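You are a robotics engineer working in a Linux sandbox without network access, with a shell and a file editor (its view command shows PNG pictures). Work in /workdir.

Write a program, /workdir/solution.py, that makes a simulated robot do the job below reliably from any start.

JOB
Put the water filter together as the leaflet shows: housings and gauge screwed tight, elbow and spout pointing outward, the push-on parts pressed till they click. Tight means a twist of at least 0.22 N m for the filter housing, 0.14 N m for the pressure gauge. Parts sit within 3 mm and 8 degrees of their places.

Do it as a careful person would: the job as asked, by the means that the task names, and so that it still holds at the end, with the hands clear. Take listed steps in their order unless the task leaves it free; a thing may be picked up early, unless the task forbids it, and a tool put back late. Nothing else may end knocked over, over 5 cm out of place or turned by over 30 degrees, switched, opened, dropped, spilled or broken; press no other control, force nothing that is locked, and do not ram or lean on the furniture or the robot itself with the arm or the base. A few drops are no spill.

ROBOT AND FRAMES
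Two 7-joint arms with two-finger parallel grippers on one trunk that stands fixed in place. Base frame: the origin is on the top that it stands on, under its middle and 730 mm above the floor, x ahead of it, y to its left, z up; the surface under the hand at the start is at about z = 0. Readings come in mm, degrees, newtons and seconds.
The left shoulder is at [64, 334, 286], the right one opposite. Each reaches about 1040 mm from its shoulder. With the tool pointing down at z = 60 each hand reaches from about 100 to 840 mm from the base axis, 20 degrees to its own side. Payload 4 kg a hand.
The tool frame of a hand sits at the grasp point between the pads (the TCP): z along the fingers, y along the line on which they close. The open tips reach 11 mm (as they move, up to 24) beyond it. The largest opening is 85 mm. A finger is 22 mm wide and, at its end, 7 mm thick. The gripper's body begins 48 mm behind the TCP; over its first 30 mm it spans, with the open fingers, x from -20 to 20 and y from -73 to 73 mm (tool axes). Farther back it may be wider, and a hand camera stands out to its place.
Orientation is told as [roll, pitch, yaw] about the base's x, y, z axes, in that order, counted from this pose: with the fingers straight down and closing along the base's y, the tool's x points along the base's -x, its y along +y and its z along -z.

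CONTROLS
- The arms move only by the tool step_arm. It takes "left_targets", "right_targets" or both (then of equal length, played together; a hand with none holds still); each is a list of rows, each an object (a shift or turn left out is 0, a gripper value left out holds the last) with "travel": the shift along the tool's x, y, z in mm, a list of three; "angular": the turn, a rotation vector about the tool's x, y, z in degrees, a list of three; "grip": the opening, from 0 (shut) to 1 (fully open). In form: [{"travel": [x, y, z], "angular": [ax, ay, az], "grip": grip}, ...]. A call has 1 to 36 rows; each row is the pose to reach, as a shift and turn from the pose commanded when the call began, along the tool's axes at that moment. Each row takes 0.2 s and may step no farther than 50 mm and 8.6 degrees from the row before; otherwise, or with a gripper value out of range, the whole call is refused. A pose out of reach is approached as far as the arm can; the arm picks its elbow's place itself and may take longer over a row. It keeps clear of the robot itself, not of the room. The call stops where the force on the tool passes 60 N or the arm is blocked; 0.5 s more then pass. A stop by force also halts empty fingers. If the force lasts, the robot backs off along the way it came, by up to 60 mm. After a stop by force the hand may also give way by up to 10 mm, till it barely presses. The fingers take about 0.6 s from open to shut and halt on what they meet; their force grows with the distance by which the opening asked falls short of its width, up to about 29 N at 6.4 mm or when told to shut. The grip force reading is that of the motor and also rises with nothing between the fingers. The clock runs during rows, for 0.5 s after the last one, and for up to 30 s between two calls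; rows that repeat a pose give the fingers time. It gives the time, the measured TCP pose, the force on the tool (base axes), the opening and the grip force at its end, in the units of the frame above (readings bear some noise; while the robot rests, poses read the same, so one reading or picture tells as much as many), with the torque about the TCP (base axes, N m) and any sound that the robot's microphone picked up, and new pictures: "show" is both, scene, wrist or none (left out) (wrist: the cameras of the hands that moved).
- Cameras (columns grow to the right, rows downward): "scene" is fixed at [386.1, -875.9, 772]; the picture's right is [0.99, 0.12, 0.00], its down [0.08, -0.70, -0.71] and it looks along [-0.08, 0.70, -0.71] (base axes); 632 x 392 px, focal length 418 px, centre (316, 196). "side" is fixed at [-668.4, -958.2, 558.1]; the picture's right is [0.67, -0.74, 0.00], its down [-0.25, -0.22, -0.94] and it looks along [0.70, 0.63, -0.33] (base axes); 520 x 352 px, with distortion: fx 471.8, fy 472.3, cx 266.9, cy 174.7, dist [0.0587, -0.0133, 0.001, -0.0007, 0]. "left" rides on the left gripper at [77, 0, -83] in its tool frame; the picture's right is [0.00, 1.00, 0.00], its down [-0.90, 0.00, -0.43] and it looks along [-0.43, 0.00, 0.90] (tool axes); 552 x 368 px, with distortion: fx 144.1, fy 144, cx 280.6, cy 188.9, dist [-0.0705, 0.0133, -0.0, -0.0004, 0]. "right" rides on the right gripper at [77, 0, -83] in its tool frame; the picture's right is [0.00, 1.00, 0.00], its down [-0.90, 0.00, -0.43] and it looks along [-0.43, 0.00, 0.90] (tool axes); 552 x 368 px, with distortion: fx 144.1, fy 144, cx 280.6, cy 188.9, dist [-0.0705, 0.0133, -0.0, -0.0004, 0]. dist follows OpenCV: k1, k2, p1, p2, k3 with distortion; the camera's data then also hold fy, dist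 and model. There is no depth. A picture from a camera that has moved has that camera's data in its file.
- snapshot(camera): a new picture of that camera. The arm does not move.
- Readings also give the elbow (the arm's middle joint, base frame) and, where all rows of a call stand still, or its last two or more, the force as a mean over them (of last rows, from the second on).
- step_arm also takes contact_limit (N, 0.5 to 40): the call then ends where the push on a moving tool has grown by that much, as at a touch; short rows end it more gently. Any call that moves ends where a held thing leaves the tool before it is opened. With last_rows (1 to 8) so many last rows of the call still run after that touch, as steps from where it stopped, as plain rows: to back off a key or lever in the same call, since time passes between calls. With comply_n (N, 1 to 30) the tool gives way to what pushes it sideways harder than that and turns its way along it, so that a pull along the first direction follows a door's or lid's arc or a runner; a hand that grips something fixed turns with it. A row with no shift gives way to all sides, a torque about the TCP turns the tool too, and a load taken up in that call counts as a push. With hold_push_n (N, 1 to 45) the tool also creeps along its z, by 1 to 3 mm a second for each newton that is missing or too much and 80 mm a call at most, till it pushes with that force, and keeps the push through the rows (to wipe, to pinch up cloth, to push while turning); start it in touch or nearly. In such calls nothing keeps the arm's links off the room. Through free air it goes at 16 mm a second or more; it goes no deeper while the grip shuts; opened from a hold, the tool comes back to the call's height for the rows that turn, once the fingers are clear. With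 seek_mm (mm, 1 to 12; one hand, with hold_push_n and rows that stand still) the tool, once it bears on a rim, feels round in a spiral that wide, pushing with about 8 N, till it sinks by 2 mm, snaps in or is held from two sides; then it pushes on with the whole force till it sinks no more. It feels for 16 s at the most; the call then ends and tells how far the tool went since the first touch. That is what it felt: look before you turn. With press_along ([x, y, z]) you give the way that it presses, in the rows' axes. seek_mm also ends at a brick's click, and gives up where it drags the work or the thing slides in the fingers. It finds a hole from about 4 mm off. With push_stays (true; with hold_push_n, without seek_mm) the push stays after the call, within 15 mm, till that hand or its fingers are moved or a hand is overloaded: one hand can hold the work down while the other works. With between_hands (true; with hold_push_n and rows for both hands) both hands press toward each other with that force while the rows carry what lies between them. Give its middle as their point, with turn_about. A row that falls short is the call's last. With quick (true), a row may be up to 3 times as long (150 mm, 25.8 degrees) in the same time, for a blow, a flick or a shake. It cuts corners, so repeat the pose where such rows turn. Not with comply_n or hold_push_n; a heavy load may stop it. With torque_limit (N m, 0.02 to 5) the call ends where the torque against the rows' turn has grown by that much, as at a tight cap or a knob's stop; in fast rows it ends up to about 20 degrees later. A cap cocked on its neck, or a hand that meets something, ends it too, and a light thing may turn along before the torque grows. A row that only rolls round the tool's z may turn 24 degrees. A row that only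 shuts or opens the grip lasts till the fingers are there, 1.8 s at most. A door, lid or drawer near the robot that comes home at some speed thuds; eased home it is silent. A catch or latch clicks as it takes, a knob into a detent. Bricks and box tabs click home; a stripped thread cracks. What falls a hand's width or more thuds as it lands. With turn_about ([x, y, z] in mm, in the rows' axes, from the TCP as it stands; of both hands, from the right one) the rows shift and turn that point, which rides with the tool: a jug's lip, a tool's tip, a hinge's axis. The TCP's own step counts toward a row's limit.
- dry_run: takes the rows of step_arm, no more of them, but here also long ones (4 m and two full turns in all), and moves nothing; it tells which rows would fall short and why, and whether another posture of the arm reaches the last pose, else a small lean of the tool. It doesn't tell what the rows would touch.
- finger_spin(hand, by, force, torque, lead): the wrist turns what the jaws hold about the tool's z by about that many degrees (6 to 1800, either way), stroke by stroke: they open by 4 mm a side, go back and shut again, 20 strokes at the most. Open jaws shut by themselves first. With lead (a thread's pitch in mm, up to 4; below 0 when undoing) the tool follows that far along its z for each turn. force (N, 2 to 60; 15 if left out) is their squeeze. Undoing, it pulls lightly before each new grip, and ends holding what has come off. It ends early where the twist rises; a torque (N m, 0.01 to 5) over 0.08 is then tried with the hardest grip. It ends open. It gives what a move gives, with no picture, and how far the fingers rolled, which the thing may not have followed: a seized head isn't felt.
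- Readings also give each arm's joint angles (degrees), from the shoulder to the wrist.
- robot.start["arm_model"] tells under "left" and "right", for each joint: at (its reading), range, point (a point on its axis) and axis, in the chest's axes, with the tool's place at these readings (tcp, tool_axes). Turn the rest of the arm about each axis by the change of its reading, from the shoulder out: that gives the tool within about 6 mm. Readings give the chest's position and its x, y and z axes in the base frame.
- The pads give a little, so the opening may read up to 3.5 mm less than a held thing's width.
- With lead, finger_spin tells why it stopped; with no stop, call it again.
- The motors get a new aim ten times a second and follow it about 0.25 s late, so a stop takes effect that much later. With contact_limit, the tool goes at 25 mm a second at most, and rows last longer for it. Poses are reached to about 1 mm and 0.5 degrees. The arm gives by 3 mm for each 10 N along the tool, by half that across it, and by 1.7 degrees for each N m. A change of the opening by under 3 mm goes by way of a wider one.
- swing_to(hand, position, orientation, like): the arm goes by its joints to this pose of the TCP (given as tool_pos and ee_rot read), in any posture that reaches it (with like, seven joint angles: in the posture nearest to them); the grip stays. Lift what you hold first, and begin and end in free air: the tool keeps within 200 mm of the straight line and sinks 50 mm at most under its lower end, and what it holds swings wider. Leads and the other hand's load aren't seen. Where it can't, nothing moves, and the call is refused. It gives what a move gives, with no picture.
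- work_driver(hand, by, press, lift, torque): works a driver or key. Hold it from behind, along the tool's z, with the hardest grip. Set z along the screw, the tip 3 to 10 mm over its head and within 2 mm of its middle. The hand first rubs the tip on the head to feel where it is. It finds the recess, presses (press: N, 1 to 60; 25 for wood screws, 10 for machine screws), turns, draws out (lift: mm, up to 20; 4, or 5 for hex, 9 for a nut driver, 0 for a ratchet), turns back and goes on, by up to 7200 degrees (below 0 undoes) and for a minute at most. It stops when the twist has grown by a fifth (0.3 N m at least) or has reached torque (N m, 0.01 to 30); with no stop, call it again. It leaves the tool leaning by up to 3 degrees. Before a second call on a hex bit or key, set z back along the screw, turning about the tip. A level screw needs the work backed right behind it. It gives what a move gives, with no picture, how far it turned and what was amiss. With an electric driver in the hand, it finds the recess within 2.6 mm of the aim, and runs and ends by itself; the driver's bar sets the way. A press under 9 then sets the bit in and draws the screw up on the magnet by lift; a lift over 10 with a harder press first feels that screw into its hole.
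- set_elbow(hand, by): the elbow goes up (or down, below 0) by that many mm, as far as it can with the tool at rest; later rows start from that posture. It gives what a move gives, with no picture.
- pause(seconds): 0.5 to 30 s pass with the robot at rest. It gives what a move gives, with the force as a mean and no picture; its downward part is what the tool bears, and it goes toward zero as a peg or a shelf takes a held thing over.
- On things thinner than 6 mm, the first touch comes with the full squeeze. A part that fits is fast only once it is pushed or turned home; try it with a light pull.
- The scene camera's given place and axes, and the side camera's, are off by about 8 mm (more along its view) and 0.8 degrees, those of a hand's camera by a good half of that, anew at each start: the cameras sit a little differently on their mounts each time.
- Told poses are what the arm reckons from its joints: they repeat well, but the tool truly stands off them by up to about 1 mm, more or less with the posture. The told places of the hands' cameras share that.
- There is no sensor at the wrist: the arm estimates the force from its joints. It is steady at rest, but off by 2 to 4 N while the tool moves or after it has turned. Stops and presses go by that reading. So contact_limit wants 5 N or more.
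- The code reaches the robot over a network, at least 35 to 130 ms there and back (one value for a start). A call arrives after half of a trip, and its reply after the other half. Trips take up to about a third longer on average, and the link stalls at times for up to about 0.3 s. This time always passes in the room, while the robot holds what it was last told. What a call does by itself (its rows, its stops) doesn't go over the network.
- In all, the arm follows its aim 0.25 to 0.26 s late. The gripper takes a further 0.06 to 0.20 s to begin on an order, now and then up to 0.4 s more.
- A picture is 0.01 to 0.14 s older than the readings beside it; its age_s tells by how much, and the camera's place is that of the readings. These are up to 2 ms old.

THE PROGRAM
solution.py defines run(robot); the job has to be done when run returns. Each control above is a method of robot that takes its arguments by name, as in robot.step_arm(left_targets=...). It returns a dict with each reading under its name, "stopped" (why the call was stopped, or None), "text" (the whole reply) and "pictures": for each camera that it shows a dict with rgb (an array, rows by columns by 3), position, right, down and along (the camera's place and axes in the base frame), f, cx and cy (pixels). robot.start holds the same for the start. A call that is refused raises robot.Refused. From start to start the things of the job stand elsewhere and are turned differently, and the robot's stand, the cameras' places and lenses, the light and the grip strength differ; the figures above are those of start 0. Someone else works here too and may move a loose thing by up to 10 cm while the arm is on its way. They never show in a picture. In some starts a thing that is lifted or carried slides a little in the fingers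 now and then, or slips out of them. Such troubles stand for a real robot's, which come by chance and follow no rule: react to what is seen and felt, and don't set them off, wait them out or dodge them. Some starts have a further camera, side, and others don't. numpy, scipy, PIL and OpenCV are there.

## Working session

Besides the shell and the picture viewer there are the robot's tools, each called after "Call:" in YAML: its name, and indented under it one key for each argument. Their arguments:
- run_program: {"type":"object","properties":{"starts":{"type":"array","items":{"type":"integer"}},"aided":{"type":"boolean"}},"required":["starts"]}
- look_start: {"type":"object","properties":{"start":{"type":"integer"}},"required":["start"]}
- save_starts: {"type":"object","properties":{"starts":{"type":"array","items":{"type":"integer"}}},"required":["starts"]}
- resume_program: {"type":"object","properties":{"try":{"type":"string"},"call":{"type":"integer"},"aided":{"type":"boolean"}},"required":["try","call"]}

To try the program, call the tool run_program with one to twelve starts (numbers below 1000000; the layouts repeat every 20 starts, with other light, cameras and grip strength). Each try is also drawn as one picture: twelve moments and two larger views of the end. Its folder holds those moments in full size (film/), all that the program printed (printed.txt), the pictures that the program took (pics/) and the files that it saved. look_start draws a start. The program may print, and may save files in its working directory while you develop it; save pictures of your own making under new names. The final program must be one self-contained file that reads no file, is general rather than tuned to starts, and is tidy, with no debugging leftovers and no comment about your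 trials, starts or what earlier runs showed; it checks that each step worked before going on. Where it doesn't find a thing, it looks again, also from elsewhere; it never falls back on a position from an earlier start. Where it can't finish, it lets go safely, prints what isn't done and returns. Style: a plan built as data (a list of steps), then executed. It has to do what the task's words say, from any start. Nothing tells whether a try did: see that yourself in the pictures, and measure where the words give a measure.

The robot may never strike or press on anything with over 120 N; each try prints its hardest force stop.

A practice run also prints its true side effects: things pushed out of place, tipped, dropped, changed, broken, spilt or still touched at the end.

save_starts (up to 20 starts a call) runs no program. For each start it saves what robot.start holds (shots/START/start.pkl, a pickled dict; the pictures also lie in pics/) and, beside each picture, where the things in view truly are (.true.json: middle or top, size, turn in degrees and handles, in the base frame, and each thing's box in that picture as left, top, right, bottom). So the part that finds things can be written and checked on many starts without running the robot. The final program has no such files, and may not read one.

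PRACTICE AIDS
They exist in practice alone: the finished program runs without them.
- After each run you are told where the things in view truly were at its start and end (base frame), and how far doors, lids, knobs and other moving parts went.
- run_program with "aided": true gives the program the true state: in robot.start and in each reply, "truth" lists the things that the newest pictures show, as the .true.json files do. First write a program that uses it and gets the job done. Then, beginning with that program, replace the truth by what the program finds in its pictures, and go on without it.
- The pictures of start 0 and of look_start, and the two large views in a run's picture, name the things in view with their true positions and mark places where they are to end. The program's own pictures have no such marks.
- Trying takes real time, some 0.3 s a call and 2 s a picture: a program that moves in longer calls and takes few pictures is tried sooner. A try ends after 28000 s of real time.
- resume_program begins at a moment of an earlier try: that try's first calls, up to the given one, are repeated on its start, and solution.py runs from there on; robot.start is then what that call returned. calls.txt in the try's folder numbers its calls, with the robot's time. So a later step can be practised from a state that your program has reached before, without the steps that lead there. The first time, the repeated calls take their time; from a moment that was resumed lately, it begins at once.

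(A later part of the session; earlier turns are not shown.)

```bash
cd /workdir && cat src/20_parts.py src/80_work.py
```

```text
# ---------------------------------------------------------------- the kit

PLATE = 26
SEDIMENT, CARBON, MINERAL = STATIONS = (-85, 30), (0, 30), (85, 30)
INLET, PRESSURE, MONTH, FLOW, OUTLET = (-116, -46), (-60, -46), (0, -46), (58, -46), (116, -46)

SOCKET = [Cylinder(23, PLATE, 41), Cylinder(6, 41, 55, rims="top")]
BASE = [Block((-139, -74.2, 0), (139, 74.2, 25), top_only=True),
        Block((-25, -12.5, 25), (25, -1.6, PLATE), top_only=True, solid=False),
        Block((60, -12.5, 25), (110, -1.6, PLATE), top_only=True, solid=False),
        *[Cylinder(23, PLATE, 41, shift(*s)) for s in STATIONS],
        *[Cylinder(6, 41, 55, shift(*s), "top") for s in STATIONS],
        Cylinder(11.1, PLATE, 40, shift(*INLET)), rim(7.5, 40, shift(*INLET)),
        Cylinder(12, PLATE, 27, shift(*PRESSURE), "bottom", sides=False),
        Cylinder(6, PLATE, 33, shift(*MONTH)),
        Block((-11.4, -11.4, PLATE), (11.4, 11.4, 34.9), shift(*FLOW)),
        Block((-8.6, -8.6, PLATE), (8.6, 8.6, 34.9), shift(*FLOW), top_only=True, solid=False),
        Cylinder(10.4, PLATE, 33, shift(*OUTLET), "bottom"), Cylinder(6.2, 34, 52, shift(*OUTLET), "none")]


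# The arms' columns and the camera pole with its bracket.
FIXTURES = [Cylinder(50, 0, 650, shift(60, 330)), Cylinder(50, 0, 650, shift(60, -330)),
            Cylinder(46, 0, 85), Block((-75, -23, 0), (66, 23, 88)), Cylinder(16, 0, 650, shift(z=85) @ turn(y=-20))]
KEEP_OFF = [Cylinder(70, 0, 650, column.place) for column in FIXTURES[:2]]      # the robot lets no hand come nearer


@dataclass(frozen=True, eq=False)
class Kind:
    name: str
    radius: float
    height: float
    width: float            # between the fingers
    grip: float             # the height of the finger tips above its underside
    face: tuple             # what shows from above: colour, inner and outer radius, height
    shapes: list
    flank: str = None       # the colour of its side, where that tells it from others
    period: int = 0         # the turn after which it looks the same; 0 if it is round
    arm: tuple = None       # what stands out along its x: colour, from where to where, height


def cartridge(colour, flank):
    shapes = [Cylinder(17.4, 0, 83, rims="bottom"), Cylinder(18, 83, 90), Cylinder(5.7, 90, 97.5, rims="top")]
    return Kind(colour + " cartridge", 18, 98, 36, 70, ("white", 9, 18, 90), shapes, flank)


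RING = Kind("sealing ring", 28, 4, 56, -2, ("cord", 24, 28, 2), [Hoop(26.3, 1.9)])
WHITE, BLACK, GREEN = cartridge("white", "cream"), cartridge("black", "black"), cartridge("green", "green")
CAP = Kind("centering cap", 21.5, 15, 43, 5, ("blue", 0, 21.5, 15), [rim(21.3, 14.8)])
HOUSING = Kind("filter housing", 28, 124, 56, 104, ("white", 0, 27, 124),
               [Cylinder(25.4, 104, 124, rims="top", sides=False), Cylinder(27, 14, 104, rims="none", solid=False),
                rim(24.2, 14)])
COLLAR = Kind("spout collar", 18, 8, 36, 1.5, ("black", 11, 18, 8), [Cylinder(17.7, 0, 8), rim(11, 8)])
VALVE = Kind("valve", 11.3, 32, 16, 13, ("brass", 0, 9, 16),
             [Block((-8, -8, 0), (8, 8, 20)), Cylinder(3, 20, 30.5, rims="top")], period=90)
SCREEN = Kind("inlet screen", 7, 24, 14, 17, ("white", 0, 7, 24), [Cylinder(6.9, 0, 24)])
MARKER = Kind("month marker", 17, 14, 34, 4, ("yellow", 0, 17, 14), [Cylinder(16.7, 0.8, 14)])
GAUGE = Kind("pressure gauge", 18, 28, 36, 15, ("white", 0, 16.5, 28), [rim(17, 28)])
KNOB = Kind("valve knob", 14.5, 18, 29, 5, ("red", 0, 14, 18), [Cylinder(13.8, 2, 18)])
ELBOW = Kind("inlet elbow", 15.5, 40, 31, 16, ("grey", 0, 14, 40),
             [Cylinder(15.4, 0, 38.7, rims="bottom"), rim(12.7, 40), Cylinder(6.9, 29, 33.2, shift(z=31) @ turn(y=90)),
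              Cylinder(6.2, 15, 29, shift(z=31) @ turn(y=90), "none")], period=360, arm=("blue", 29, 34, 31))
SPOUT = Kind("spout", 13, 137, 21, 113, ("chrome", 0, 10, 137),
             [Cylinder(12.6, 0, 22, rims="bottom"), Cylinder(10.3, 22, 137, rims="top"),
              Cylinder(3.8, 10, 63, shift(z=127) @ turn(y=90), "none"),
              Cylinder(3.8, 0, 17, shift(62, 0, 127) @ turn(y=150), "top")],
             period=360, arm=("chrome", 18, 68, 127))
HANDLE = Kind("middle socket", 23, 29, 46, 3, ("grey", 6, 23, 15), SOCKET)      # by which the base is slid

# In the order in which they are looked for: those that are hard to mistake come first.
KINDS = HOUSING, CAP, GREEN, BLACK, WHITE, RING, MARKER, KNOB, GAUGE, ELBOW, COLLAR, SPOUT, SCREEN, VALVE
RACK_TOP = 17       # the rings come on the bars of a rack


@dataclass(eq=False)
class Part:
    kind: Kind
    pose: np.ndarray

    def lying(self):
        return tilt(self.pose) > 25

    def middle(self):
        return carry(self.pose, self.kind.height / 2 * UP)

    def footprint(self):
        return self.bulk() if self.lying() else self.bulk()[:1]

    def bulk(self):
        """Standing shapes that enclose it."""
        kind = self.kind
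        if self.lying():
            ends = carry(self.pose, np.outer(np.linspace(0.1, 0.9, 5), kind.height * UP))
            return [Cylinder(kind.radius, -kind.radius, kind.radius, shift(*point)) for point in ends]
        shapes = [Cylinder(kind.radius, 0, kind.height, self.pose)]
        if kind.arm:
            shapes.append(Block((0, -7, kind.height - 20), (kind.arm[2] + 2, 7, kind.height - 2), self.pose))
        return shapes


@dataclass(frozen=True, eq=False)
class Step:
    """One part goes on.  Heights are those of its underside."""
    kind: Kind
    port: tuple
    mouth: float            # where it first meets what it goes on
    seat: float             # where it is home
    swings: bool = False    # it tips between the pads at the lightest touch
    clicks: bool = False
    frail: bool = False     # what it goes on unlatches at a small strain
    yaw: float = 0          # on the base, for a part that is not round
    thread: tuple = None    # pitch, turns, and the twist in N m at which to stop

    def pose(self, base, height=None):
        return base @ shift(*self.port, self.seat if height is None else height) @ turn(z=self.yaw)


PLAN = [*[Step(RING, station, 41, PLATE, swings=True) for station in STATIONS],
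        Step(WHITE, SEDIMENT, 55, 41),
        Step(BLACK, CARBON, 55, 41),
        Step(GREEN, MINERAL, 55, 41),
        *[Step(CAP, station, 139, 131) for station in STATIONS],
        *[Step(HOUSING, station, 146, 30, thread=(3, 3, 0.45)) for station in STATIONS],
        Step(COLLAR, OUTLET, 34, PLATE),
        Step(VALVE, FLOW, 35, PLATE, clicks=True),
        Step(SCREEN, INLET, 40, PLATE),
        Step(GAUGE, PRESSURE, 40, 29, thread=(1.5, 4, 0.3)),
        Step(MARKER, MONTH, 34, PLATE, clicks=True),
        Step(KNOB, FLOW, 57, 46, clicks=True, frail=True),
        Step(ELBOW, INLET, 50, PLATE, clicks=True, yaw=180),
        Step(SPOUT, OUTLET, 54, 34, clicks=True)]


# ---------------------------------------------------------------- handling the parts

OPEN_TO_TAKE, OPEN_TO_LEAVE = 16, 8     # how much wider than a part the fingers open


def opening(kind, turning):
    """How far the fingers open on a part that is in place; they need more room to swing back round it."""
    return kind.width / 4 if turning else OPEN_TO_LEAVE


def resting_poses(kind, point, grasps):
    """The poses in which a part can be put down at a point: upright or, on the way to that, on its side."""
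    for yaw in range(0, 360, 60) if kind.period else (0,):
        yield shift(*point) @ turn(z=yaw)
    for grasp in grasps:
        if abs(grasp.lean) > 70:
            outward = np.degrees(np.arctan2(*(point - grasp.hand.shoulder)[1::-1]))
            yield shift(*point) @ turn(z=outward) @ BODIES[kind].at_rest(85) @ turn(z=180 * (grasp.lean > 0) - grasp.twist)


def stopover(bench, kind, source, target=None, avoid=()):
    """A free spot on which to put a part, from which it can be taken on to the target: (cost, grasp, pose)."""
    table = bench.table
    shapes = [*FIXTURES, *bench.rack, bench.plate(), *avoid, *(shape for part in bench.loose for shape in part.bulk())]
    room = np.minimum(table.clearance(shapes), table.margin() - 20)
    merit = np.minimum(room, 110) - 0.05 * table.distance(bench.base[:3, 3])
    for ways in filter(None, (source, target)):
        best = min(ways, key=lambda grasp: ways[grasp].cost)
        handy, weight = (700, 1.5) if best.lean in SIDE_LEANS else (450, 0.5)
        merit -= weight * np.maximum(abs(table.distance(best.hand.shoulder) - handy) - 130, 0)
    merit[(room < kind.radius + 25) | ~bench.area()] = -np.inf
    found = [(np.inf, None, None)]
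    for count in range(16 * bool(source)):
        if not np.isfinite(merit.max()) or count >= (3 if kind.period else 8) and min(way[0] for way in found) < 60:
            break
        point = table.grid.reshape(-1, 3)[merit.argmax()]
        merit[table.distance(point) < 70] = -np.inf
        for pose in resting_poses(kind, point, source):
            part = Part(kind, pose)
            cost, grasp = best_grasp(source, bench.approaches(part, OPEN_TO_TAKE, grasps=list(source)))
            if part.lying():
                cost += 100
            elif grasp and target:
                cost += min(best_grasp(bench.approaches(part, OPEN_TO_TAKE, grasps=list(target)), target)[0], 60)
            found.append((cost, grasp, pose))
    return min(found, key=lambda way: way[0])


def choose(bench, step):
    """The part to take for a step, the grasp and its spin, and where to stand it first if it needs a new grip.

    The grasp is None if the hands cannot get at any such part.
    """
    bench.find_missing(step.kind)
    sources = {part: bench.approaches(part, OPEN_TO_TAKE) for part in bench.loose if part.kind is step.kind}
    if not sources:
        raise Trouble(f"no {step.kind.name} was found")
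    turning = bool(step.thread)
    target = bench.approaches(Part(step.kind, step.pose(bench.base)), opening(step.kind, turning), turning)
    if not target:
        raise Trouble(f"the place of the {step.kind.name} is out of reach")
    routes = [(*best_grasp(source, target), None, part) for part, source in sources.items()]
    if min(route[0] for route in routes) > min(way.cost for way in target.values()) + 10:
        routes += [(*stopover(bench, step.kind, source, target), part) for part, source in sources.items() if source]
    _, grasp, stand, part = min(routes, key=lambda route: route[0])
    return part, grasp, grasp and sources[part][grasp].spin, stand


def take(bench, part, grasp, spin):
    """Picks a part up.  It is looked at all the way down; if it has moved, this gives up and returns False."""
    hand, kind = grasp.hand, part.kind
    just_above = (2 * kind.radius if part.lying() else kind.height - kind.grip) + 15

    def tool(above=0):
        return shift(z=above) @ grasp.tool(part, spin)

    bench.send(hand, tool(CLEAR_HEIGHT - part.pose[2, 3]))
    view = hand.look()
    bench.table.take_in(view)
    if not (bench.unchanged(view, part.pose) and bench.follow(part, view)):
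        return False
    hand.move(tool(just_above), width=kind.width + OPEN_TO_TAKE)
    hand.check_at(tool(just_above))
    if not bench.follow(part, hand.look()):
        return False
    hand.move(tool(just_above - 10))
    hand.move(tool(), pace=5, contact_limit=10)
    aimed = part.pose
    if not bench.follow(part, hand.look()):
        return False
    if part.lying():
        part.pose = aimed
    hand.check_at(tool())
    hand.grip(0)
    hand.held, hand.grasp = Part(kind, inverse(hand.pose) @ part.pose @ turn(z=spin)), grasp
    hand.held.pose[1, 3] = 0
    hand.check_load()
    bench.loose.remove(part)
    hand.rise()
    return True


def measure_load(hand, view):
    """Measures how the held part sits in the fingers; it may have slid or swung between the pads."""
    kind, pose = hand.held.kind, hand.held.pose
    level = tool_pose(carry(hand.pose, (0, 0, tip_reach(kind.width) - 8)), heading(hand.pose))
    pivot = inverse(hand.pose) @ level

    def moved(p):
        return pivot @ nudge(p) @ inverse(pivot) @ pose

    def placed(p, view):
        return inverse(view.camera.mount) @ moved(p)

    spin = 3 * bool(kind.arm)
    firm, firm_support = align([view], kind.shapes, placed, (1, 0.5, 0.1, 0, 0.1, spin), (3, 2, 2))
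    slid, slid_support = align([view], kind.shapes, placed, (4, 0.5, 4, 0, 4, spin), (9, 7, 5, 4, 3, 2, 2))
    hand.held.pose = moved(slid if kind is RING or slid_support > firm_support + 0.2 else firm)


def bring(bench, hand, pose, turning=False):
    """Carries the held part high above a pose; returns its approach."""
    kind = hand.held.kind
    way = bench.approaches(Part(kind, pose), opening(kind, turning), turning, [hand.grasp]).get(hand.grasp)
    if not way:
        raise Trouble(f"there is no room to put the {kind.name} down")
    bench.send(hand, shift(z=CLEAR_HEIGHT - pose[2, 3]) @ pose @ turn(z=way.spin) @ inverse(hand.held.pose))
    return way


def let_go(hand):
    kind, hand.released, hand.held = hand.held.kind, (hand.pose, hand.held), None
    hand.grip(kind.width + OPEN_TO_LEAVE)
    if hand.grasp.lean in SIDE_LEANS:
        hand.move(hand.pose @ shift(z=-kind.radius - 35), pace=10)
    hand.lift(kind.height - kind.grip + 25, pace=15)


def take_back(hand):
    """Grips the part that was let go last in the same way again."""
    tool, held = hand.released
    hand.move(shift(z=25) @ tool, width=held.kind.width + OPEN_TO_LEAVE)
    hand.move(tool, pace=5, contact_limit=10)
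    hand.held = held
    hand.grip(0)


def stand_down(bench, hand, pose):
    """Stands the held part on the table."""
    kind = hand.held.kind
    pose = pose @ turn(z=bring(bench, hand, pose).spin)
    if not Part(kind, pose).lying():
        measure_load(hand, hand.look())
    hand.move(shift(z=12) @ pose @ inverse(hand.held.pose))
    hand.move(shift(z=-18) @ hand.pose, pace=2, contact_limit=6)
    let_go(hand)
    bench.loose.append(Part(kind, pose))


def aim_offset(bench, hand, step, view):
    """How far off its place a view shows the socket or the cartridge on which a part goes."""
    below = [part for part in bench.parts()[len(bench.loose):] if apart(part.pose, step.pose(bench.base)) < 1]
    if step.kind is RING:
        shapes, pose = SOCKET, step.pose(bench.base, 0)
    elif step.kind is CAP:
        shapes, pose = below[-1].kind.shapes[1:], below[-1].pose
    else:
        return np.zeros(3)
    others = bench.screens(Part(step.kind, pose)) + [(BODIES[CAP].shapes, hand.load())] * (step.kind is CAP)
    seen, support = fit([view], shapes, pose, (2, 2, 0, 0, 0, 0), (3, 2, 2), others)
    return (seen - pose)[:3, 3] * (support > 0.4)


def line_up(bench, hand, step):
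    """Brings the held part just above its place on the base, by sight; returns the approach."""
    for _ in range(3):
        way = bring(bench, hand, step.pose(bench.base), bool(step.thread))
        for above in (15, 4, 4, 4):
            view = hand.look()
            measure_load(hand, view)
            if not bench.follow_base(view, hand):
                break
            aim = shift(*aim_offset(bench, hand, step, view)) @ step.pose(bench.base, step.mouth + above)
            close = above < 15 and apart(hand.load(), aim) < 2.5
            tool = aim @ turn(z=way.spin) @ inverse(hand.held.pose)
            hand.move(tool)
            hand.check_at(tool)
            if close:
                return way
    raise Trouble(f"the {step.kind.name} could not be lined up")


def peck(hand, aim):
    """A part that has caught on a rim is lifted and set down at ever new spots round the aim, till it sinks."""
    caught = hand.pose[2, 3]
    spots = lattice(range(-3, 4), range(-3, 4)).reshape(-1, 2) @ ((0.8, 0), (0.4, 0.7))
    for spot in sorted(spots, key=np.linalg.norm)[:37]:
        hand.lift(5)
        hand.move(shift(*spot, caught + 1.5 - aim[2, 3]) @ aim)
        hand.move(shift(*spot, caught - 3.5 - aim[2, 3]) @ aim, pace=2)
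        if hand.pose[2, 3] < caught - 1.7:
            return True
        caught = hand.pose[2, 3]
    return False


def put_on(hand, step):
    """Lowers the held part to its seat or to the start of its thread; on a frail part it stops short of the seat."""
    hand.sounds.clear()
    aim = hand.pose
    rest = step.seat + (step.thread[0] * step.thread[1] if step.thread else 5 * step.frail)
    end = aim[2, 3] - min(hand.load()[2, 3] - rest, hand.tips()[2] - PLATE)
    for _ in range(4):
        hand.lift(end - 1.5 - hand.pose[2, 3], pace=1.5 if step.frail else 3, contact_limit=6)
        if not step.frail:
            hand.press(7)
        if hand.pose[2, 3] < end + 3:
            return
        if not peck(hand, aim):
            break
    raise Trouble(f"the {step.kind.name} does not go on")


def ease_over(bench, hand, step):
    """A ring that catches on its socket's rim swings up between the pads, so it is shifted towards its raised side."""
    for depth in (3.5, 6):
        hand.lift(step.mouth - depth - hand.load()[2, 3], pace=1.5, contact_limit=6)
        before = hand.load()
        pose, _ = fit([hand.look()], step.kind.shapes, before, (0.3, 0.3, 0.3, 0, 10, 0), others=[(BASE, bench.base)])
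        hand.held.pose = inverse(hand.pose) @ pose
        raised = (before - pose)[:2, 2]
        if np.linalg.norm(raised) < 0.05:
            return
        hand.move(shift(*1.3 * unit(raised)) @ hand.pose)


def press_till_click(hand, travel):
    """Goes down in small steps, so that the push ends with the click."""
    before = len(hand.sounds)
    for _ in range(travel):
        hand.lift(-1)
        if hand.sounds[before:]:
            break
    hand.lift(travel + 5)


def tap(hand, top):
    """Presses on a point with the edge of the shut fingers."""
    hand.grip(0)
    if tilt(hand.pose @ FINGERS_DOWN) < 3:
        hand.move(max(hand.pose @ turn(y=5), hand.pose @ turn(y=-5), key=hand.reaches))
    hand.move(shift(*(top + 3 * UP - hand.tips())) @ hand.pose, pace=10)
    press_till_click(hand, 11)


def fit_gently(bench, hand, step):
    """Drops a part onto a frail one and taps it home.

    A frail part that has unlatched does not latch again under its load, so that is lifted off and used to press it.
    """
    held = hand.held
    for _ in range(6):
        line_up(bench, hand, step)
        put_on(hand, step)
        seated = shift(z=step.seat - hand.load()[2, 3]) @ hand.pose
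        if not hand.sounds:
            let_go(hand)
        if not hand.sounds:
            tap(hand, carry(seated @ held.pose, step.kind.height * UP))
        if "snap" in hand.sounds:
            if "pop" in hand.sounds:
                print(f"Not done: the part under the {step.kind.name} has unlatched.")
            return
        if not hand.held:
            hand.released = seated, held
            take_back(hand)
        hand.lift(step.mouth + 6 - hand.load()[2, 3], pace=3)
        for height in (step.mouth + 6, step.mouth + 2):
            hand.move(shift(z=height - step.seat) @ seated @ shift(y=8))
        press_till_click(hand, 9)
    raise Trouble(f"the {step.kind.name} does not click home")


def click_home(hand, step):
    for force in (12, 20):
        if hand.sounds[-1:] != ["snap"]:
            hand.press(force)
    if hand.sounds[-1:] != ["snap"]:
        raise Trouble(f"the {step.kind.name} does not click home")
    top = carry(hand.load(), step.kind.height * UP)
    let_go(hand)
    for _ in range(3):
        if "pop" in hand.sounds:
            hand.sounds.clear()
            tap(hand, top)


def stroke(hand, held, angle, sink, **options):
    """Turns the hand clockwise about a part's axis while it sinks; returns how far it turned, and if it was stopped."""
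    start = hand.pose
    down, about, pace = -held.pose[:3, 2], held.pose[:3, 3], 8
    if tilt(held.pose @ FINGERS_DOWN) < 2:
        down, about, pace = UP, np.zeros(3), 16 if angle > 0 else 24
    rows = [{"travel": (k * sink * down).tolist(), "angular": (k * angle * down).tolist()}
            for k in np.linspace(0, 1, int(abs(angle) / pace) + 2)[1:]]
    stopped = hand.play(rows, turn_about=about.tolist(), **options)["stopped"]
    return angle / 2 + wrap(heading(start) - heading(hand.pose) - angle / 2), bool(stopped)


def screw_tight(hand, step, sweep):
    """Turns the held part down its thread, stroke by stroke.

    Returns True when the twist stops the hand twice running, and False when the fingers have turned well beyond
    the thread's end: they slip on a part only when it is tighter than need be.
    """
    pitch, turns, torque = step.thread
    held, first = hand.held, hand.pose
    total, stops = 0, 0
    while total < 360 * (turns + 2.5):
        turned, stopped = stroke(hand, held, sweep, pitch * sweep / 360, torque_limit=torque)
        total += turned
        stops = stops * (turned < 30) + 1 if stopped else 0
        if stops >= 2 and total > 360 * turns - 300:
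            return True
        if stops == 6:
            break
        hand.held = None
        hand.grip(step.kind.width + opening(step.kind, True))
        if stopped and turned < sweep - 35:
            turned = 0
        stroke(hand, held, -turned, 0)
        hand.move(shift(z=-pitch * min(total / 360, turns)) @ first)
        hand.held = held
        hand.grip(0)
    return False


def check_seated(bench, hand, step):
    """Looks at a part that has been let go; one that stands proud or askew is taken back."""
    kind, view, others = step.kind, hand.look(), bench.screens() + [(BASE, bench.base)]
    tool, held = hand.released
    home = shift(*(tool @ held.pose)[:2, 3], step.seat) @ turn(z=heading(step.pose(bench.base)))
    spread = (1, 1, 5, 6 * step.swings, 6 * step.swings, 4 * bool(kind.arm))
    fits = [fit([view], kind.shapes, shift(z=proud) @ home, spread, others=others) for proud in (0, 9)]
    pose, support = fits[fits[1][1] > fits[0][1] + 0.1]
    if 0 < support < 0.2:
        raise Trouble(f"the {kind.name} is not on its place")
    if support > 0.45 and (pose[2, 3] > step.seat + 4.5 or abs(wrap(heading(pose) - heading(home))) > 7):
        take_back(hand)
        raise Trouble(f"the {kind.name} does not sit right")


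def screw_on(bench, hand, step):
    way = line_up(bench, hand, step)
    put_on(hand, step)
    try:
        tight = screw_tight(hand, step, way.sweep)
        let_go(hand)
        if not tight:
            check_seated(bench, hand, step)
    except (Trouble, bench.robot.Refused) as trouble:
        hand.held = None
        hand.grip(step.kind.width + OPEN_TO_LEAVE)
        raise DeadEnd(trouble) from trouble


def move_aside(bench, part, avoid):
    """Stands a part elsewhere, away from some shapes; returns False if there is no way to."""
    source = bench.approaches(part, OPEN_TO_TAKE)
    _, grasp, stand = stopover(bench, part.kind, source, avoid=avoid)
    if grasp and take(bench, part, grasp, source[grasp].spin):
        stand_down(bench, grasp.hand, stand)
    return bool(grasp)


def roll_clear(bench, part):
    """Rolls a round part that lies a little way towards more room, under the shut fingers; False if it cannot."""
    kind, obstacles, options = part.kind, bench.obstacles(part), []
    if kind.period or abs(tilt(part.pose) - 90) > 20:
        return False
    core = np.array([shape.place[:3, 3] for shape in part.bulk()]) - kind.radius * UP
    crown = part.middle() + Grasp(None, SIDE_LEANS[0], 0).width(kind) / 2 * UP
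    for hand, sense in product(bench.sighted, (1, -1)):
        way = sense * unit(np.cross(UP, part.pose[:3, 2]))
        gain = clearance(obstacles, core + 12 * way).min() - clearance(obstacles, core).min()
        for yaw in np.degrees(np.arctan2(way[1], way[0])) + np.array([0, 180, 25, -25, 155, -155]):
            tool = tool_pose(crown - 8 * way + tip_reach(0) * UP, yaw)
            room = min(clearance(obstacles, carry(tool, hand_points(0)) + k * way).min() for k in (0, 28))
            if gain > 3 and room > 1 and all(hand.reaches(shift(*k) @ tool) for k in (0 * UP, 28 * way, 170 * UP)):
                options.append((gain + min(room, 10) + 20 * abs(tool[:3, 0] @ way), hand, tool, way))
    if not options:
        return False
    _, hand, tool, way = max(options, key=lambda option: option[0])
    on_part = inverse(part.pose) @ tool
    bench.send(hand, shift(z=170) @ tool)
    hand.move(shift(z=40) @ tool, width=40)
    if bench.follow(part, hand.look()):
        hand.move(shift(z=5) @ part.pose @ on_part, pace=10, width=0)
        hand.lift(-12, pace=1.5, contact_limit=6)
        hand.press(6)
        hand.move(shift(*28 * way) @ hand.pose, pace=2)
        hand.lift(8, pace=2)
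        part.pose = shift(*14 * way) @ part.pose
        hand.lift(35, width=40)
        bench.follow(part, hand.look())
    return True


def set_free(bench, part):
    """Makes room round a part that the hands cannot get at."""
    def gap(other):
        return clearance(part.bulk(), other.middle()[None] * (1, 1, 0))[0] - other.kind.radius

    neighbours = sorted((other for other in bench.loose if other is not part), key=gap)
    around = [Cylinder(part.kind.height / 2 + 50, 0, 1, shift(*part.middle()[:2]))]
    if not (any(move_aside(bench, other, around) for other in neighbours if gap(other) < 20)
            or roll_clear(bench, part)
            or any(move_aside(bench, other, around) for other in neighbours if gap(other) < 30 + other.kind.height)):
        raise Trouble(f"the {part.kind.name} is out of reach")


def fetch(bench, step):
    """Takes a part for a step, with a new grip on the way if need be; returns the hand that has it."""
    for _ in range(10):
        part, grasp, spin, stand = choose(bench, step)
        if not grasp:
            set_free(bench, part)
        elif take(bench, part, grasp, spin):
            if stand is None:
                return grasp.hand
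            stand_down(bench, grasp.hand, stand)
    raise Trouble(f"the {step.kind.name} could not be picked up")


def fit_part(bench, hand, step):
    if step.frail:
        fit_gently(bench, hand, step)
    elif step.thread:
        screw_on(bench, hand, step)
        return
    else:
        line_up(bench, hand, step)
        if step.swings:
            ease_over(bench, hand, step)
        put_on(hand, step)
        if step.clicks:
            click_home(hand, step)
        else:
            hand.press(3)
            let_go(hand)
    check_seated(bench, hand, step)
```

```bash
cd /workdir && cat src/70_bench.py src/45_finding.py src/47_fallen.py src/90_run.py
```

```text
# ---------------------------------------------------------------- what is on the table

class Bench:
    """Keeps track of the base and the parts."""

    def __init__(self, robot):
        self.robot = robot
        self.hands = [Hand(robot, "left"), Hand(robot, "right")]
        self.sighted = []       # the hands whose cameras are calibrated
        self.table = Table()
        self.base = None
        self.loose, self.rack, self.done = [], [], []
        self.places = []        # where the parts stood at first

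    def parts(self):
        return self.loose + [Part(step.kind, step.pose(self.base)) for step in self.done]

    def missing(self):
        known = self.parts() + [hand.held for hand in self.hands if hand.held]
        return Counter(step.kind for step in PLAN) - Counter(part.kind for part in known)

    def plate(self):
        return Block((-140, -75, 0), (140, 75, PLATE), self.base)

    def fittings(self):
        return [Cylinder(23 if port in STATIONS else 14, 0, 55, self.base @ shift(*port))
                for port in (*STATIONS, INLET, PRESSURE, MONTH, FLOW, OUTLET)]

    def obstacles(self, part):
        """What stands around a part, leaving out what it goes on."""
        shapes = [shape for other in self.parts() if other is not part for shape in other.bulk()] + self.fittings()
        shapes = [shape for shape in shapes if apart(shape.place, part.pose) > 5]
        beside_plate = part.pose[2, 3] < PLATE - 3 or part.lying()
        return shapes + FIXTURES + KEEP_OFF + self.rack + [self.plate()] * int(beside_plate)

    def screens(self, part=None):
        """What may stand in the way of a view of a part, or of the base."""
        tall = [other for other in self.parts() if other.kind.height > 10 and not (part and apart(other.pose, part.pose) < 5)]
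        return [(FIXTURES + [shape for other in tall for shape in other.bulk()], np.eye(4))]

    def unknown(self, shapes):
        """A test for points in space that has not been seen to be free, apart from that near some shapes."""
        heights = self.table.heights * (self.table.clearance(shapes + [self.plate()]) > 20)
        heights = ndimage.grey_dilation(ndimage.grey_opening(heights, 2), 3)
        return lambda points: points[:, 2] < self.table.at(heights, points)

    def approaches(self, part, play, turning=False, grasps=None):
        grasps, obstacles = grasps or grasps_for(part, self.sighted), self.obstacles(part)
        return approaches(part, grasps, obstacles, self.unknown(obstacles + part.bulk()), play, turning)

    def area(self):
        """The cells between the base and the parts; the leaflet and the wall stand outside them."""
        corners = carry(self.base, lattice((-160, 160), (-100, 100), [0]).reshape(-1, 3))
        return self.table.hull([*corners, *self.places, *(part.pose[:3, 3] for part in self.loose)])

    def send(self, hand, goal):
        """Long ways lead over the base, so that they cut no corner of what stands around."""
        for other in self.hands:
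            if other is not hand:
                other.park()
        hand.rise()
        if not hand.parked() and min(apart(*ends) for ends in combinations((hand.pose, self.base, goal), 2)) > 200:
            height, roll = max(hand.pose[2, 3], goal[2, 3]) + 10, hand.stance(goal)[2]
            hand.travel(self.above(hand, self.base[:3, 3], height, roll))
        hand.travel(goal)

    def lookouts(self, hand, height):
        """The cells above which a hand can hover with any roll."""
        wrists = self.table.grid + hand.wrist(tool_pose(height * UP, 0))
        return ((self.table.distance(hand.shoulder) > 230) & (np.linalg.norm(wrists, axis=2) < LONGEST_SPAN - 25)
                & (hand.passes(wrists) > 190) & (self.table.distance((-40, 0)) > 180) & (self.table.grid[..., 0] > 0))

    def above(self, hand, point, height, roll):
        """The pose nearest to a point at which a hand can hover."""
        away = np.where(self.lookouts(hand, height), self.table.distance(point), np.inf)
        bearing, out, *_ = hand.stance(tool_pose(self.table.grid.reshape(-1, 3)[away.argmin()], 0))
        return hand.spot(bearing, out, height, roll)

    def set_up(self):
        """Finds the base, calibrates the hands' cameras on it, and then finds the parts."""
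        pictures = self.robot.start["pictures"]
        views = [hand.view(pictures[hand.side]) for hand in self.hands]
        for attempt in self.base_views(views):
            self.base = find_base(attempt)
            if self.base is not None:
                break
        else:
            raise Trouble("the filter base was not found")
        for hand in sorted(self.hands, key=lambda hand: -apart(shift(*hand.shoulder), self.base)):
            views += self.calibrate(hand)
        if not self.sighted:
            raise Trouble("the hands' cameras could not be calibrated")
        views = [view for view in views if view.camera.white is not None]
        self.survey(views)
        for kind in self.missing().elements():
            self.search(kind, views, self.base, 600)
        self.places = [part.pose[:3, 3] for part in self.loose]

    def base_views(self, first):
        """Views in which to look for the base, from further places as they are asked for."""
        yield first
        fixed = [picture for name, picture in self.robot.start["pictures"].items() if name in ("scene", "side")]
        yield [View(picture, Camera(picture)) for picture in fixed]
        for bearing, hand in product((-35, 10, 55), self.hands):
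            self.send(hand, hand.spot(bearing * np.sign(hand.shoulder[1]), 320, 340, 0))
            yield [hand.look()]

    def calibrate(self, hand):
        views = []
        aside = np.cross(UP, unit(self.base[:3, 3] - hand.shoulder * (1, 1, 0)))
        sense = np.copysign(1, hand.stance(hand.pose)[2])
        for roll, offset in ((110, 60), (0, -100), (-110, 60)):
            self.send(hand, self.above(hand, self.base[:3, 3] + offset * aside, CLEAR_HEIGHT + 17, sense * roll))
            views.append(hand.look())
        base, support = calibrate(hand.camera, views, self.base)
        if support > 0.45:
            self.base = base
            self.sighted.append(hand)
            learn_colours(views, base)
        return views

    def vacant(self, level, room):
        """A test for places on the table, or on the base, that have this much room around them."""
        top = ndimage.binary_dilation(self.table.margin(), iterations=3) | self.area()
        taken = FIXTURES + [shape for part in self.parts() for shape in part.footprint()]
        if level == PLATE:
            top, taken = self.table.clearance([self.plate()]) == 0, taken + self.fittings()
        else:
            taken.append(self.plate())
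        return lambda places: self.table.at(top, places) & (clearance(taken, places * (1, 1, 0)) > room)

    def recognise(self, views, sure):
        """Adds the missing parts of which the views are that sure that they stand on the table or the rack."""
        for kind in KINDS:
            levels = (RACK_TOP, 0) if kind is RING else (0,)
            found = [sighting for level in levels if self.missing()[kind]
                     for sighting in sightings(views, kind, level, self.vacant(level, kind.radius - 4), self.screens())]
            for belief, pose in sorted(found, key=lambda sighting: -sighting[0]):
                if belief > sure and self.missing()[kind] and all(apart(pose, part.pose) > 20 for part in self.loose):
                    self.loose.append(Part(kind, pose))
        rings = [part.pose for part in self.loose if part.kind is RING and part.pose[2, 3] > RACK_TOP / 2]
        if len(rings) > 1:
            along = np.degrees(np.arctan2(*(rings[1] - rings[0])[1::-1, 3]))
            self.rack = [Block((-10, -32, -RACK_TOP), (10, 32, 0), shift(*ring[:3, 3]) @ turn(z=along))
                         for ring in rings]

    def look_further(self, views, centre, radius, level):
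        """Adds the view that shows most of what the others don't, around a pose and at that level."""
        table, height, options = self.table, 230 + 0.7 * level, []
        wanted = np.clip((radius + 100 - table.distance(centre[:3, 3])) / 250, 0, 1) * (table.margin() > 0)
        wanted = wanted * np.exp(-1.5 * sum(table.sight(view, level, 1.3) for view in views))
        safe = self.area() & (table.margin() > 60)
        for yaw in range(0, 360, 45):
            eye = carry(turn(z=yaw), self.hands[0].camera.mount[:3, 3])
            offsets = (lattice(*[range(-400, 401, table.CELL)] * 2, [0])[:, :, 0] - eye) @ turn(z=yaw)[:3, :2]
            field = np.exp(-((offsets / (0.5, 0.9) / (height - eye[2] - level)) ** 2).sum(2))
            gain = cv2.filter2D(wanted, -1, field) * safe
            for view in views:
                gain *= np.clip(table.distance(view.pose[:3, 3] - eye) / 100, 0.1, 1)
            for hand in self.sighted:
                outward = unit((table.grid - hand.shoulder)[..., :2]) @ unit(eye[:2])
                own = gain * self.lookouts(hand, height) * (outward > -0.85) * (0.6 if hand.parked() else 1)
                options.append((own.max(), hand, tool_pose(table.grid.reshape(-1, 3)[own.argmax()] + height * UP, yaw)))
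        gain, hand, pose = max(options, key=lambda option: option[0])
        if gain <= 0:
            raise Trouble("there is no place to look from")
        self.send(hand, pose)
        views.append(hand.look())
        table.take_in(views[-1])

    def survey(self, views):
        """Looks over the table from ever new places for the parts that stand on it."""
        for view in views:
            self.table.take_in(view)
        for sure in np.linspace(0.34, 0.28, 8):
            self.loose = []
            self.recognise(views, sure)
            if not self.missing():
                return
            self.look_further(views, self.base, 600, max(kind.height for kind in self.missing()))

    def close_views(self, part):
        """Views of a part from several sides, from as low as the things around it allow."""
        obstacles, place, options, views = self.obstacles(part) + part.bulk(), part.middle(), [], []
        unknown = self.unknown(obstacles)
        for hand, yaw, height in product(self.sighted, range(0, 360, 30), (75, 120, 190)):
            pose = tool_pose(place + height * UP, yaw) @ shift(-35)
            high = shift(z=max(CLEAR_HEIGHT + 25 - pose[2, 3], 0)) @ pose
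            points = carry(pose, hand_points(round(hand.width)))
            if hand.reaches(pose) and hand.reaches(high) and clearance(obstacles, points).min() > 15:
                options.append((height / 100 + 40 * unknown(points - 60 * UP).mean(), hand, high, pose))
        while options and len(views) < 3:
            cost, hand, high, pose = min(options, key=lambda option: option[0] + option[1].parked())
            if cost > 5:
                break
            options = [option for option in options if abs(wrap(heading(option[3]) - heading(pose))) > 75]
            self.send(hand, high)
            hand.move(pose)
            views.append(hand.look())
        return views

    def guesses(self, kind, views):
        """Parts of a kind that the views seem to show, standing or not, as (belief, part) with the best first."""
        found = []
        for level in (0, PLATE) + (RACK_TOP,) * (kind is RING):
            for belief, pose in sightings(views, kind, level, self.vacant(level, kind.radius - 6), self.screens()):
                if upside_down(views, kind, pose):
                    pose, _ = fit_lying(views, kind, pose @ shift(z=kind.height) @ turn(y=180), self.screens())
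                found.append((belief, pose))
            if kind in BODIES:
                found += lying_sightings(views, kind, level, self.vacant(level, 3), self.screens())
        return [(belief, Part(kind, pose)) for belief, pose in sorted(found, key=lambda guess: -guess[0])]

    def search(self, kind, views, centre, radius):
        """Looks for one part in ever wider circles, and takes a close look at whatever is like it."""
        checked = []
        for count in range(14):
            likely = [part for belief, part in self.guesses(kind, views) if belief > 0.26 - 0.01 * count
                      and all(np.linalg.norm(part.middle() - place) > 30 for place in checked)]
            if not likely:
                self.look_further(views, centre, min(radius + 70 * count, 650), kind.height / 2)
                continue
            checked.append(likely[0].middle())
            close = self.close_views(likely[0])
            views += close
            for belief, part in self.guesses(kind, close if len(close) > 1 else views)[:1]:
                if belief > 0.34 - 0.005 * count:
                    self.loose.append(part)
                    return

    def find_missing(self, kind):
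        for _ in range(self.missing()[kind]):
            hand = min(self.sighted, key=Hand.parked)
            self.search(kind, [hand.look()], hand.pose, 200)

    def unchanged(self, view, around):
        """Whether the parts near a pose still stand where they stood; those that don't are found again."""
        gone = []
        for part in (part for part in self.loose if not part.lying()):
            match, weight = likeness(view, part.kind, part.pose[None, :3, 3], self.screens(part))
            if apart(part.pose, around) < 200 and weight > 0.8 and match < 0.15 and self.spot(part, view) is None:
                gone.append(part)
        if gone:
            self.find_again(gone, view)
        return not gone

    def find_again(self, parts, view):
        self.loose = [part for part in self.loose if part not in parts]
        for part in parts:
            self.search(part.kind, [view], part.pose, 150)

    def spot(self, part, view):
        """The pose at which a view shows a part, if that is near the last one."""
        if part.lying():
            pose, support = fit_lying([view], part.kind, part.pose, self.screens(part))
            return pose if support > 0.35 else None
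        pose, support = fit_standing([view], part.kind, part.pose, self.screens(part))
        match, _ = likeness(view, part.kind, pose[None, :3, 3], self.screens(part))
        return pose if support > (0.3 if match > 0.15 else 0.5) else None

    def follow(self, part, view):
        """Measures a part anew; tells whether it is still about where it was."""
        pose = self.spot(part, view)
        if pose is None:
            self.find_again([part], view)
            return False
        before = part.pose
        part.pose = min((pose @ turn(z=yaw) for yaw in range(0, 360, part.kind.period or 360)),
                        key=lambda turned: angle_between(before, turned))
        return apart(before, pose) < 6 and angle_between(before, part.pose) < 12

    def follow_base(self, view, hand):
        """Measures the base anew; tells whether it is still about where it was."""
        others = self.screens() + ([(Part(hand.held.kind, hand.load()).bulk(), np.eye(4))] if hand.held else [])
< truncated lines 275-282 >
...ble("the filter base is not where it was")
        self.base = upright(pose)
        return apart(before, pose) < 6 and abs(wrap(heading(pose) - heading(before))) < 3


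# ---------------------------------------------------------------- finding parts

# Ranges of a pixel's tones: its brightness beside that of the wood around, red over green, green over blue.
COLOURS = {"white": ((0.16, 9), (-0.06, 0.06), (-0.06, 0.08)),
           "grey": ((-0.25, 0.18), (-0.08, 0.03), (-0.1, 0.04)),
           "chrome": ((-9, 9), (-0.06, 0.07), (-0.08, 0.11)),
           "cream": ((-0.25, 9), (0, 0.11), (0, 0.17)),
           "black": ((-9, -0.5), (-0.06, 0.15), (-0.1, 0.22)),
           "blue": ((-9, 0.1), (-9, -0.04), (-9, -0.15)),
           "green": ((-9, 0.1), (-9, -0.15), (0.12, 9)),
           "red": ((-9, 9), (0.38, 9), (-0.1, 0.25)),
           "yellow": ((-0.1, 9), (0, 0.28), (0.48, 9)),
           "brass": ((-9, 9), (0.08, 0.45), (0.52, 9))}


def per_view(function):
    """Keeps what a function has worked out from a view."""
    def remembered(view, *details):
        if (function, details) not in view.memory:
            view.memory[function, details] = function(view, *details)
        return view.memory[function, details]
    return remembered


@per_view
def shades(view):
    tones = (view.tones() - view.camera.white).astype(np.float32)
    wood = bare_wood(view) * view.open + 1e-4
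    tones[..., 0] -= cv2.GaussianBlur(wood * tones[..., 0], (0, 0), 20) / cv2.GaussianBlur(wood, (0, 0), 20)
    return tones


@per_view
def colour_map(view, colour):
    """How well each pixel matches a colour, from 0 to 1; "cord" is any thin dark line."""
    tones = shades(view)
    if colour == "cord":
        return np.clip(5 * cv2.morphologyEx(tones[..., 0], cv2.MORPH_BLACKHAT, np.ones((9, 9))) - 0.4, 0, 1)
    low, high = np.float32(COLOURS[colour]).T
    return np.clip(1 + (np.minimum(tones - low, high - tones) / np.float32([0.12, 0.04, 0.07])).min(2), 0, 1)


@per_view
def candidates(view, kind, level, cell=2.5):
    """Places at which one view shows something like the face of a part that stands on that level."""
    colour, inner, outer, height = kind.face
    eye = view.pose[:3, 3]
    reach = 1.9 * (eye[2] - level - height)
    if reach < 50:
        return []
    grid = lattice(*(eye[:2, None] + np.arange(-reach, reach, cell)), [level + height])[:, :, 0]
    pixels = view.project(grid)
    above = sample(colour_map(view, colour) * view.open, pixels)
    radius = np.linalg.norm(lattice(*[np.arange(-40, 41, cell)] * 2), axis=2)
    face, around = (radius >= inner) & (radius <= outer), abs(radius - outer - 7) < 3
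    score = cv2.filter2D(above, -1, face / face.sum() - around / around.sum())
    peaks = (score > 0.4) & (score == ndimage.maximum_filter(score, 11))
    return list(grid[peaks] - height * UP)


def likeness(view, kind, places, others):
    """For each place: how well its colours match a part's, and how good the view of it is."""
    def share(colour, offsets):
        points = places[:, None] + offsets
        pixels = view.project(points)
        shown = view.shows(pixels)
        for shapes, pose in others:
            shown &= ~hidden(shapes, eye, points.reshape(-1, 3), pose).reshape(shown.shape)
        return (sample(colour_map(view, colour), pixels) * shown).sum(1) / np.maximum(shown.sum(1), 1), shown.mean(1)

    colour, inner, outer, height = kind.face
    eye, ring = view.pose[:3, 3], circle(12)[0]
    face, shown = share(colour, ring * (inner + (outer - inner) * np.tile([[0.35], [0.65]], (6, 1))) + height * UP)
    around, _ = share(colour, ring * (outer + 6) + height * UP)
    ray = eye - places - height * UP
    steep = np.clip(1.7 - 0.7 * np.hypot(ray[:, 0], ray[:, 1]) / np.maximum(ray[:, 2], 1), 0, 1)
    return np.maximum(face - 0.7 * around, 0), shown ** 2 * steep * np.minimum(320 / np.linalg.norm(ray, axis=1), 1)


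def flank_match(views, kind, place):
    """How well the side of a part at that place has the colour of its kind."""
    matches, weights = [0], [0.2]
    for view in views:
        ray = view.pose[:3, 3] - place - 50 * UP
        pixels = view.project(place + kind.radius * unit(ray * (1, 1, 0)) + np.outer((30, 45, 60), UP))
        matches.append(sample(colour_map(view, kind.flank), pixels).mean())
        breadth = np.clip(2 * (np.hypot(*ray[:2]) - 35) / ray[2], 0, 1)
        weights.append(view.shows(pixels).all() * breadth * min(350 / np.linalg.norm(ray), 1) ** 3)
    return np.average(matches, weights=weights)


def arm_match(views, kind, pose):
    """How well a part's arm, at this pose, stands out by its colour."""
    if not kind.arm:
        return 0
    colour, near, far, height = kind.arm
    points = carry(pose, lattice(np.linspace(near, far, 8), (-11, 0, 11), [height]))[:, :, 0]
    return np.mean([sample(colour_map(view, colour) * view.open, view.project(points)) @ (-0.3, 1, -0.3)
                    for view in views])


def fit_standing(views, kind, pose, others=()):
    """Fits an upright part near a pose, trying its headings."""
    if kind.period:
        turned = [pose @ turn(z=yaw) for yaw in range(0, kind.period, 5 if kind.arm else 10)]
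        turned.sort(key=lambda guess: -arm_match(views, kind, guess))
        tries = [fit(views, kind.shapes, guess, (3, 3, 0, 0, 0, 4), (3, 2), others) for guess in turned[:9]]
        pose = max(tries, key=lambda found: found[1] + 0.3 * arm_match(views, kind, found[0]))[0]
    return fit(views, kind.shapes, pose, (4, 4, 0, 0, 0, 6 * bool(kind.period)), (3, 2, 2), others)


def sightings(views, kind, level, allowed, others):
    """Parts of a kind that the views agree on, as (belief, pose); allowed tells where they can be."""
    places = np.array([place for view in views for place in candidates(view, kind, level)]).reshape(-1, 3)
    places = places[allowed(places)]
    if not len(places):
        return []
    match, weight = np.array([likeness(view, kind, places, others) for view in views]).transpose(1, 2, 0)
    agreed = (match * weight).sum(1) / (weight.sum(1) + 0.5)
    found = []
    while agreed.max() > 0.3 and len(found) < 8:
        best = agreed.argmax()
        clear = [views[i] for i in np.argsort(-weight[best] * match[best])[:5] if weight[best, i] > 0]
        pose, _ = fit_standing(clear, kind, shift(*places[best]), others)
        support = np.mean([fit([view], kind.shapes, pose, (2, 2, 0, 0, 0, 0), (3, 2), others)[1] for view in clear[:3]])
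        belief = agreed[best] * support * (flank_match(views, kind, pose[:3, 3]) if kind.flank else 1)
        found.append((belief, pose))
        agreed[np.linalg.norm(places - places[best], axis=1) < 20] = 0
    return found


# ---------------------------------------------------------------- finding parts that have fallen over

class Body:
    """A part as it shows from any side.

    sections are its radii and heights from the underside up; the one at index shown has the colour.
    rests are the ways in which it can lie, each as a tilt and the bearing of its arm from straight down.
    """

    def __init__(self, sections, colour, shown=0, bore=0, rests=((90, 0),), arm=(), shapes=None):
        tops = [top for _, top in sections]
        self.sections = [Cylinder(radius, bottom, top) for (radius, top), bottom in zip(sections, [0, *tops])]
        self.shapes = shapes or [*self.sections, *arm] + [rim(bore, 0)] * (bore > 0)
        self.colour, self.shown, self.bore, self.rests = colour, self.sections[shown], bore, rests
        self.centre = (self.shown.bottom + self.shown.top) / 2 * UP

    def at_rest(self, angle):
        """Its pose on the table at a tilt, with the centre of its coloured section above the origin."""
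        pose = turn(y=angle) @ shift(*-self.centre)
        return shift(z=-self.lowest(pose)) @ pose

    def lowest(self, pose):
        return pose[2, 3] + min(z * pose[2, 2] - section.radius * np.hypot(*pose[2, :2])
                                for section in self.sections for z in (section.bottom, section.top))


BODIES = {**{kind: Body([(18, 16), (17.4, 82), (18, 90), (5.7, 97.5)], colour, 1, 6.5)
             for kind, colour in ((WHITE, "white"), (BLACK, "black"), (GREEN, "green"))},
          HOUSING: Body([(28, 16), (26, 104), (27.7, 124)], "white", 2, 24.2),
          SPOUT: Body([(12.6, 22), (10.3, 137)], "chrome", 1, 7, ((91, 84), (91, -84)), SPOUT.shapes[2:]),
          ELBOW: Body([(15.4, 39.5)], "chrome", 0, 11, ((90, 74), (90, -74), (90, 180), (135, 0)), ELBOW.shapes[2:]),
          VALVE: Body([(8, 20), (3, 31)], "brass", shapes=VALVE.shapes),
          SCREEN: Body([(6.9, 24)], "chrome"),
          GAUGE: Body([(11.3, 12), (17.7, 28)], "chrome", 1, 0, ((40, 0), (90, 0), (180, 0))),
          CAP: Body([(11.5, 12), (21.3, 15)], "blue", 1, 6.5, ((50, 0),)),
          MARKER: Body([(16.7, 14)], "yellow", 0, 6.3),
          KNOB: Body([(13.8, 18)], "red", 0, 3.5)}


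def colour_plan(views, colour, grid, others):
    """How well the views agree that the points of a grid have a colour."""
    total, weights = 0, 0.1
    for view in views:
        pixels, ray = view.project(grid), view.pose[:3, 3] - grid
        weight = view.shows(pixels) * np.clip(250 * ray[..., 2] / (ray ** 2).sum(2), 0, 1) ** 3
        seen = weight > 0.02
        for shapes, pose in others:
            seen[seen] = ~hidden(shapes, view.pose[:3, 3], grid[seen], pose)
        total, weights = total + seen * weight * sample(colour_map(view, colour), pixels), weights + seen * weight
    return total / weights


def patches(plan, length, width, cell):
    """For each cell of a plan: how well an oblong patch around it stands out, and at which heading."""
    span = np.arange(-32, 33) * cell
    scores, yaws = [], np.arange(0, 180, 6 if length > 50 else 15)
    for yaw in yaws:
        x, y, _ = np.moveaxis(carry(turn(z=-yaw), lattice(span, span, [0])[:, :, 0]), 2, 0)
        outside = np.maximum(abs(x) - length / 2, abs(y) - width / 2)
        masks = (outside < 0) & (abs(y) < 0.3 * width), *((abs(outside - 8) < 3) & side for side in (y < 0, y > 0))
        stripe, *sides = (cv2.filter2D(plan, -1, mask / mask.sum()) for mask in masks)
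        scores.append(stripe - 0.8 * np.maximum(*sides) - 0.5 * np.minimum(*sides))
    return np.max(scores, 0), yaws[np.argmax(scores, 0)]


def fit_lying(views, kind, pose, others, reaches=(4, 3, 2, 2), loose=0):
    """Refines the pose of a part that lies; loose is the play in its height, slope and roll."""
    frame = shift(*Part(kind, pose).middle()) @ turn(z=np.degrees(np.arctan2(pose[1, 2], pose[0, 2])))

    def moved(p):
        return frame @ nudge(p[:6]) @ inverse(frame) @ pose @ turn(z=p[6])

    p, support = align(views, BODIES[kind].shapes, lambda p, view: inverse(view.pose) @ moved(p),
                       (4, 4, loose, 0, loose, 8, loose * bool(kind.arm)), reaches, others)
    return moved(p), support


def upside_down(views, kind, pose):
    """Whether a flat part that seems to stand has its dark bore on top."""
    if kind not in (CAP, MARKER, KNOB):
        return False
    disc = np.vstack([circle(6 * k)[0] * k / 10 * kind.radius for k in range(1, 7)])
    depths = []
    for view in views:
        pixels = view.project(carry(pose, disc + kind.height * UP))
        if view.shows(pixels).all():
            depths.append(np.subtract(*np.percentile(sample(shades(view)[..., 0], pixels), (60, 6))))
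    return np.median(depths or 0) > 0.33


def lying_sightings(views, kind, level, allowed, others, cell=2.5):
    """Like sightings, for parts that have fallen over."""
    body, found = BODIES[kind], []
    eyes = np.array([view.pose[:3, 3] for view in views])
    spans = [np.arange(min(eyes[:, i] - 1.3 * eyes[:, 2]), max(eyes[:, i] + 1.3 * eyes[:, 2]), cell) for i in (0, 1)]
    grid = lattice(*spans, [level])[:, :, 0]
    plan = colour_plan(views, body.colour, grid + min(kind.width, kind.height) / 2 * UP, others)
    for angle, roll in body.rests:
        rest, shown = body.at_rest(angle), body.shown
        length = abs(rest[0, ::2]) @ (2 * shown.radius, shown.top - shown.bottom)
        score, yaws = patches(plan, length, 2 * shown.radius, cell)
        peaks = (score > 0.3) & (score == ndimage.maximum_filter(score, 11))
        peaks[peaks] = allowed(grid[peaks])
        for match, yaw, *place in sorted(zip(score[peaks], yaws[peaks], *grid[peaks].T))[-3:]:
            near = [views[i] for i in np.linalg.norm(eyes - place, axis=1).argsort()[:3]]
            guesses = [shift(*place) @ turn(z=yaw + more) @ rest @ turn(z=roll) @ shift(z=along)
                       for more in range(0, 360, 360 if angle == 180 else 180 if kind.height > 50 else 30)
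                       for along in ((-8, 0, 8) if length > 50 else (0,))]
            pose, _ = max((fit_lying(near, kind, guess, others, (4, 2)) for guess in guesses), key=lambda f: f[1])
            pose, support = fit_lying(near, kind, pose, others)
            propped, better = fit_lying(near, kind, pose, others, (6, 5, 4, 3, 2, 2), 6 * (len(near) > 1))
            if better > support + 0.12 and body.lowest(propped) > -2:
                pose, support = propped, better - 0.12
            if allowed(carry(pose, np.outer(np.linspace(0.2, 0.8, 5), kind.height * UP))).all():
                found.append((match * support, pose))
    return found


# ---------------------------------------------------------------- the job

def back_off(bench):
    """Lifts the hands clear and stands what they hold on the table."""
    for hand in bench.hands:
        if hand.held:
            hand.lift(20, pace=3)
            hand.rise()
            cost, _, pose = stopover(bench, hand.held.kind, {hand.grasp: Approach(0, 0)})
            if not np.isfinite(cost):
                raise DeadEnd(f"there is no room to put the {hand.held.kind.name} down")
            stand_down(bench, hand, pose)
        hand.rise()


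def carry_out(bench, step):
    fit_part(bench, fetch(bench, step), step)
    bench.done.append(step)


def persist(action, bench, *details):
    """Tries an action up to four times."""
    for attempts_left in reversed(range(4)):
        try:
            back_off(bench)
            action(bench, *details)
            return
        except (Trouble, bench.robot.Refused) as trouble:
            if isinstance(trouble, DeadEnd) or not attempts_left:
                raise


def run(robot):
    bench = Bench(robot)
    try:
        bench.set_up()
        if not bench.done:
            persist(place_base, bench)
        for step in PLAN[len(bench.done):]:
            persist(carry_out, bench, step)
    except (Trouble, robot.Refused) as trouble:
        print(f"Stopped: {trouble}. Not done:", ", ".join(step.kind.name for step in PLAN[len(bench.done):]))
    with suppress(Trouble, robot.Refused):
        back_off(bench)
    for hand in bench.hands:
        with suppress(Trouble, robot.Refused):
            hand.park()
```

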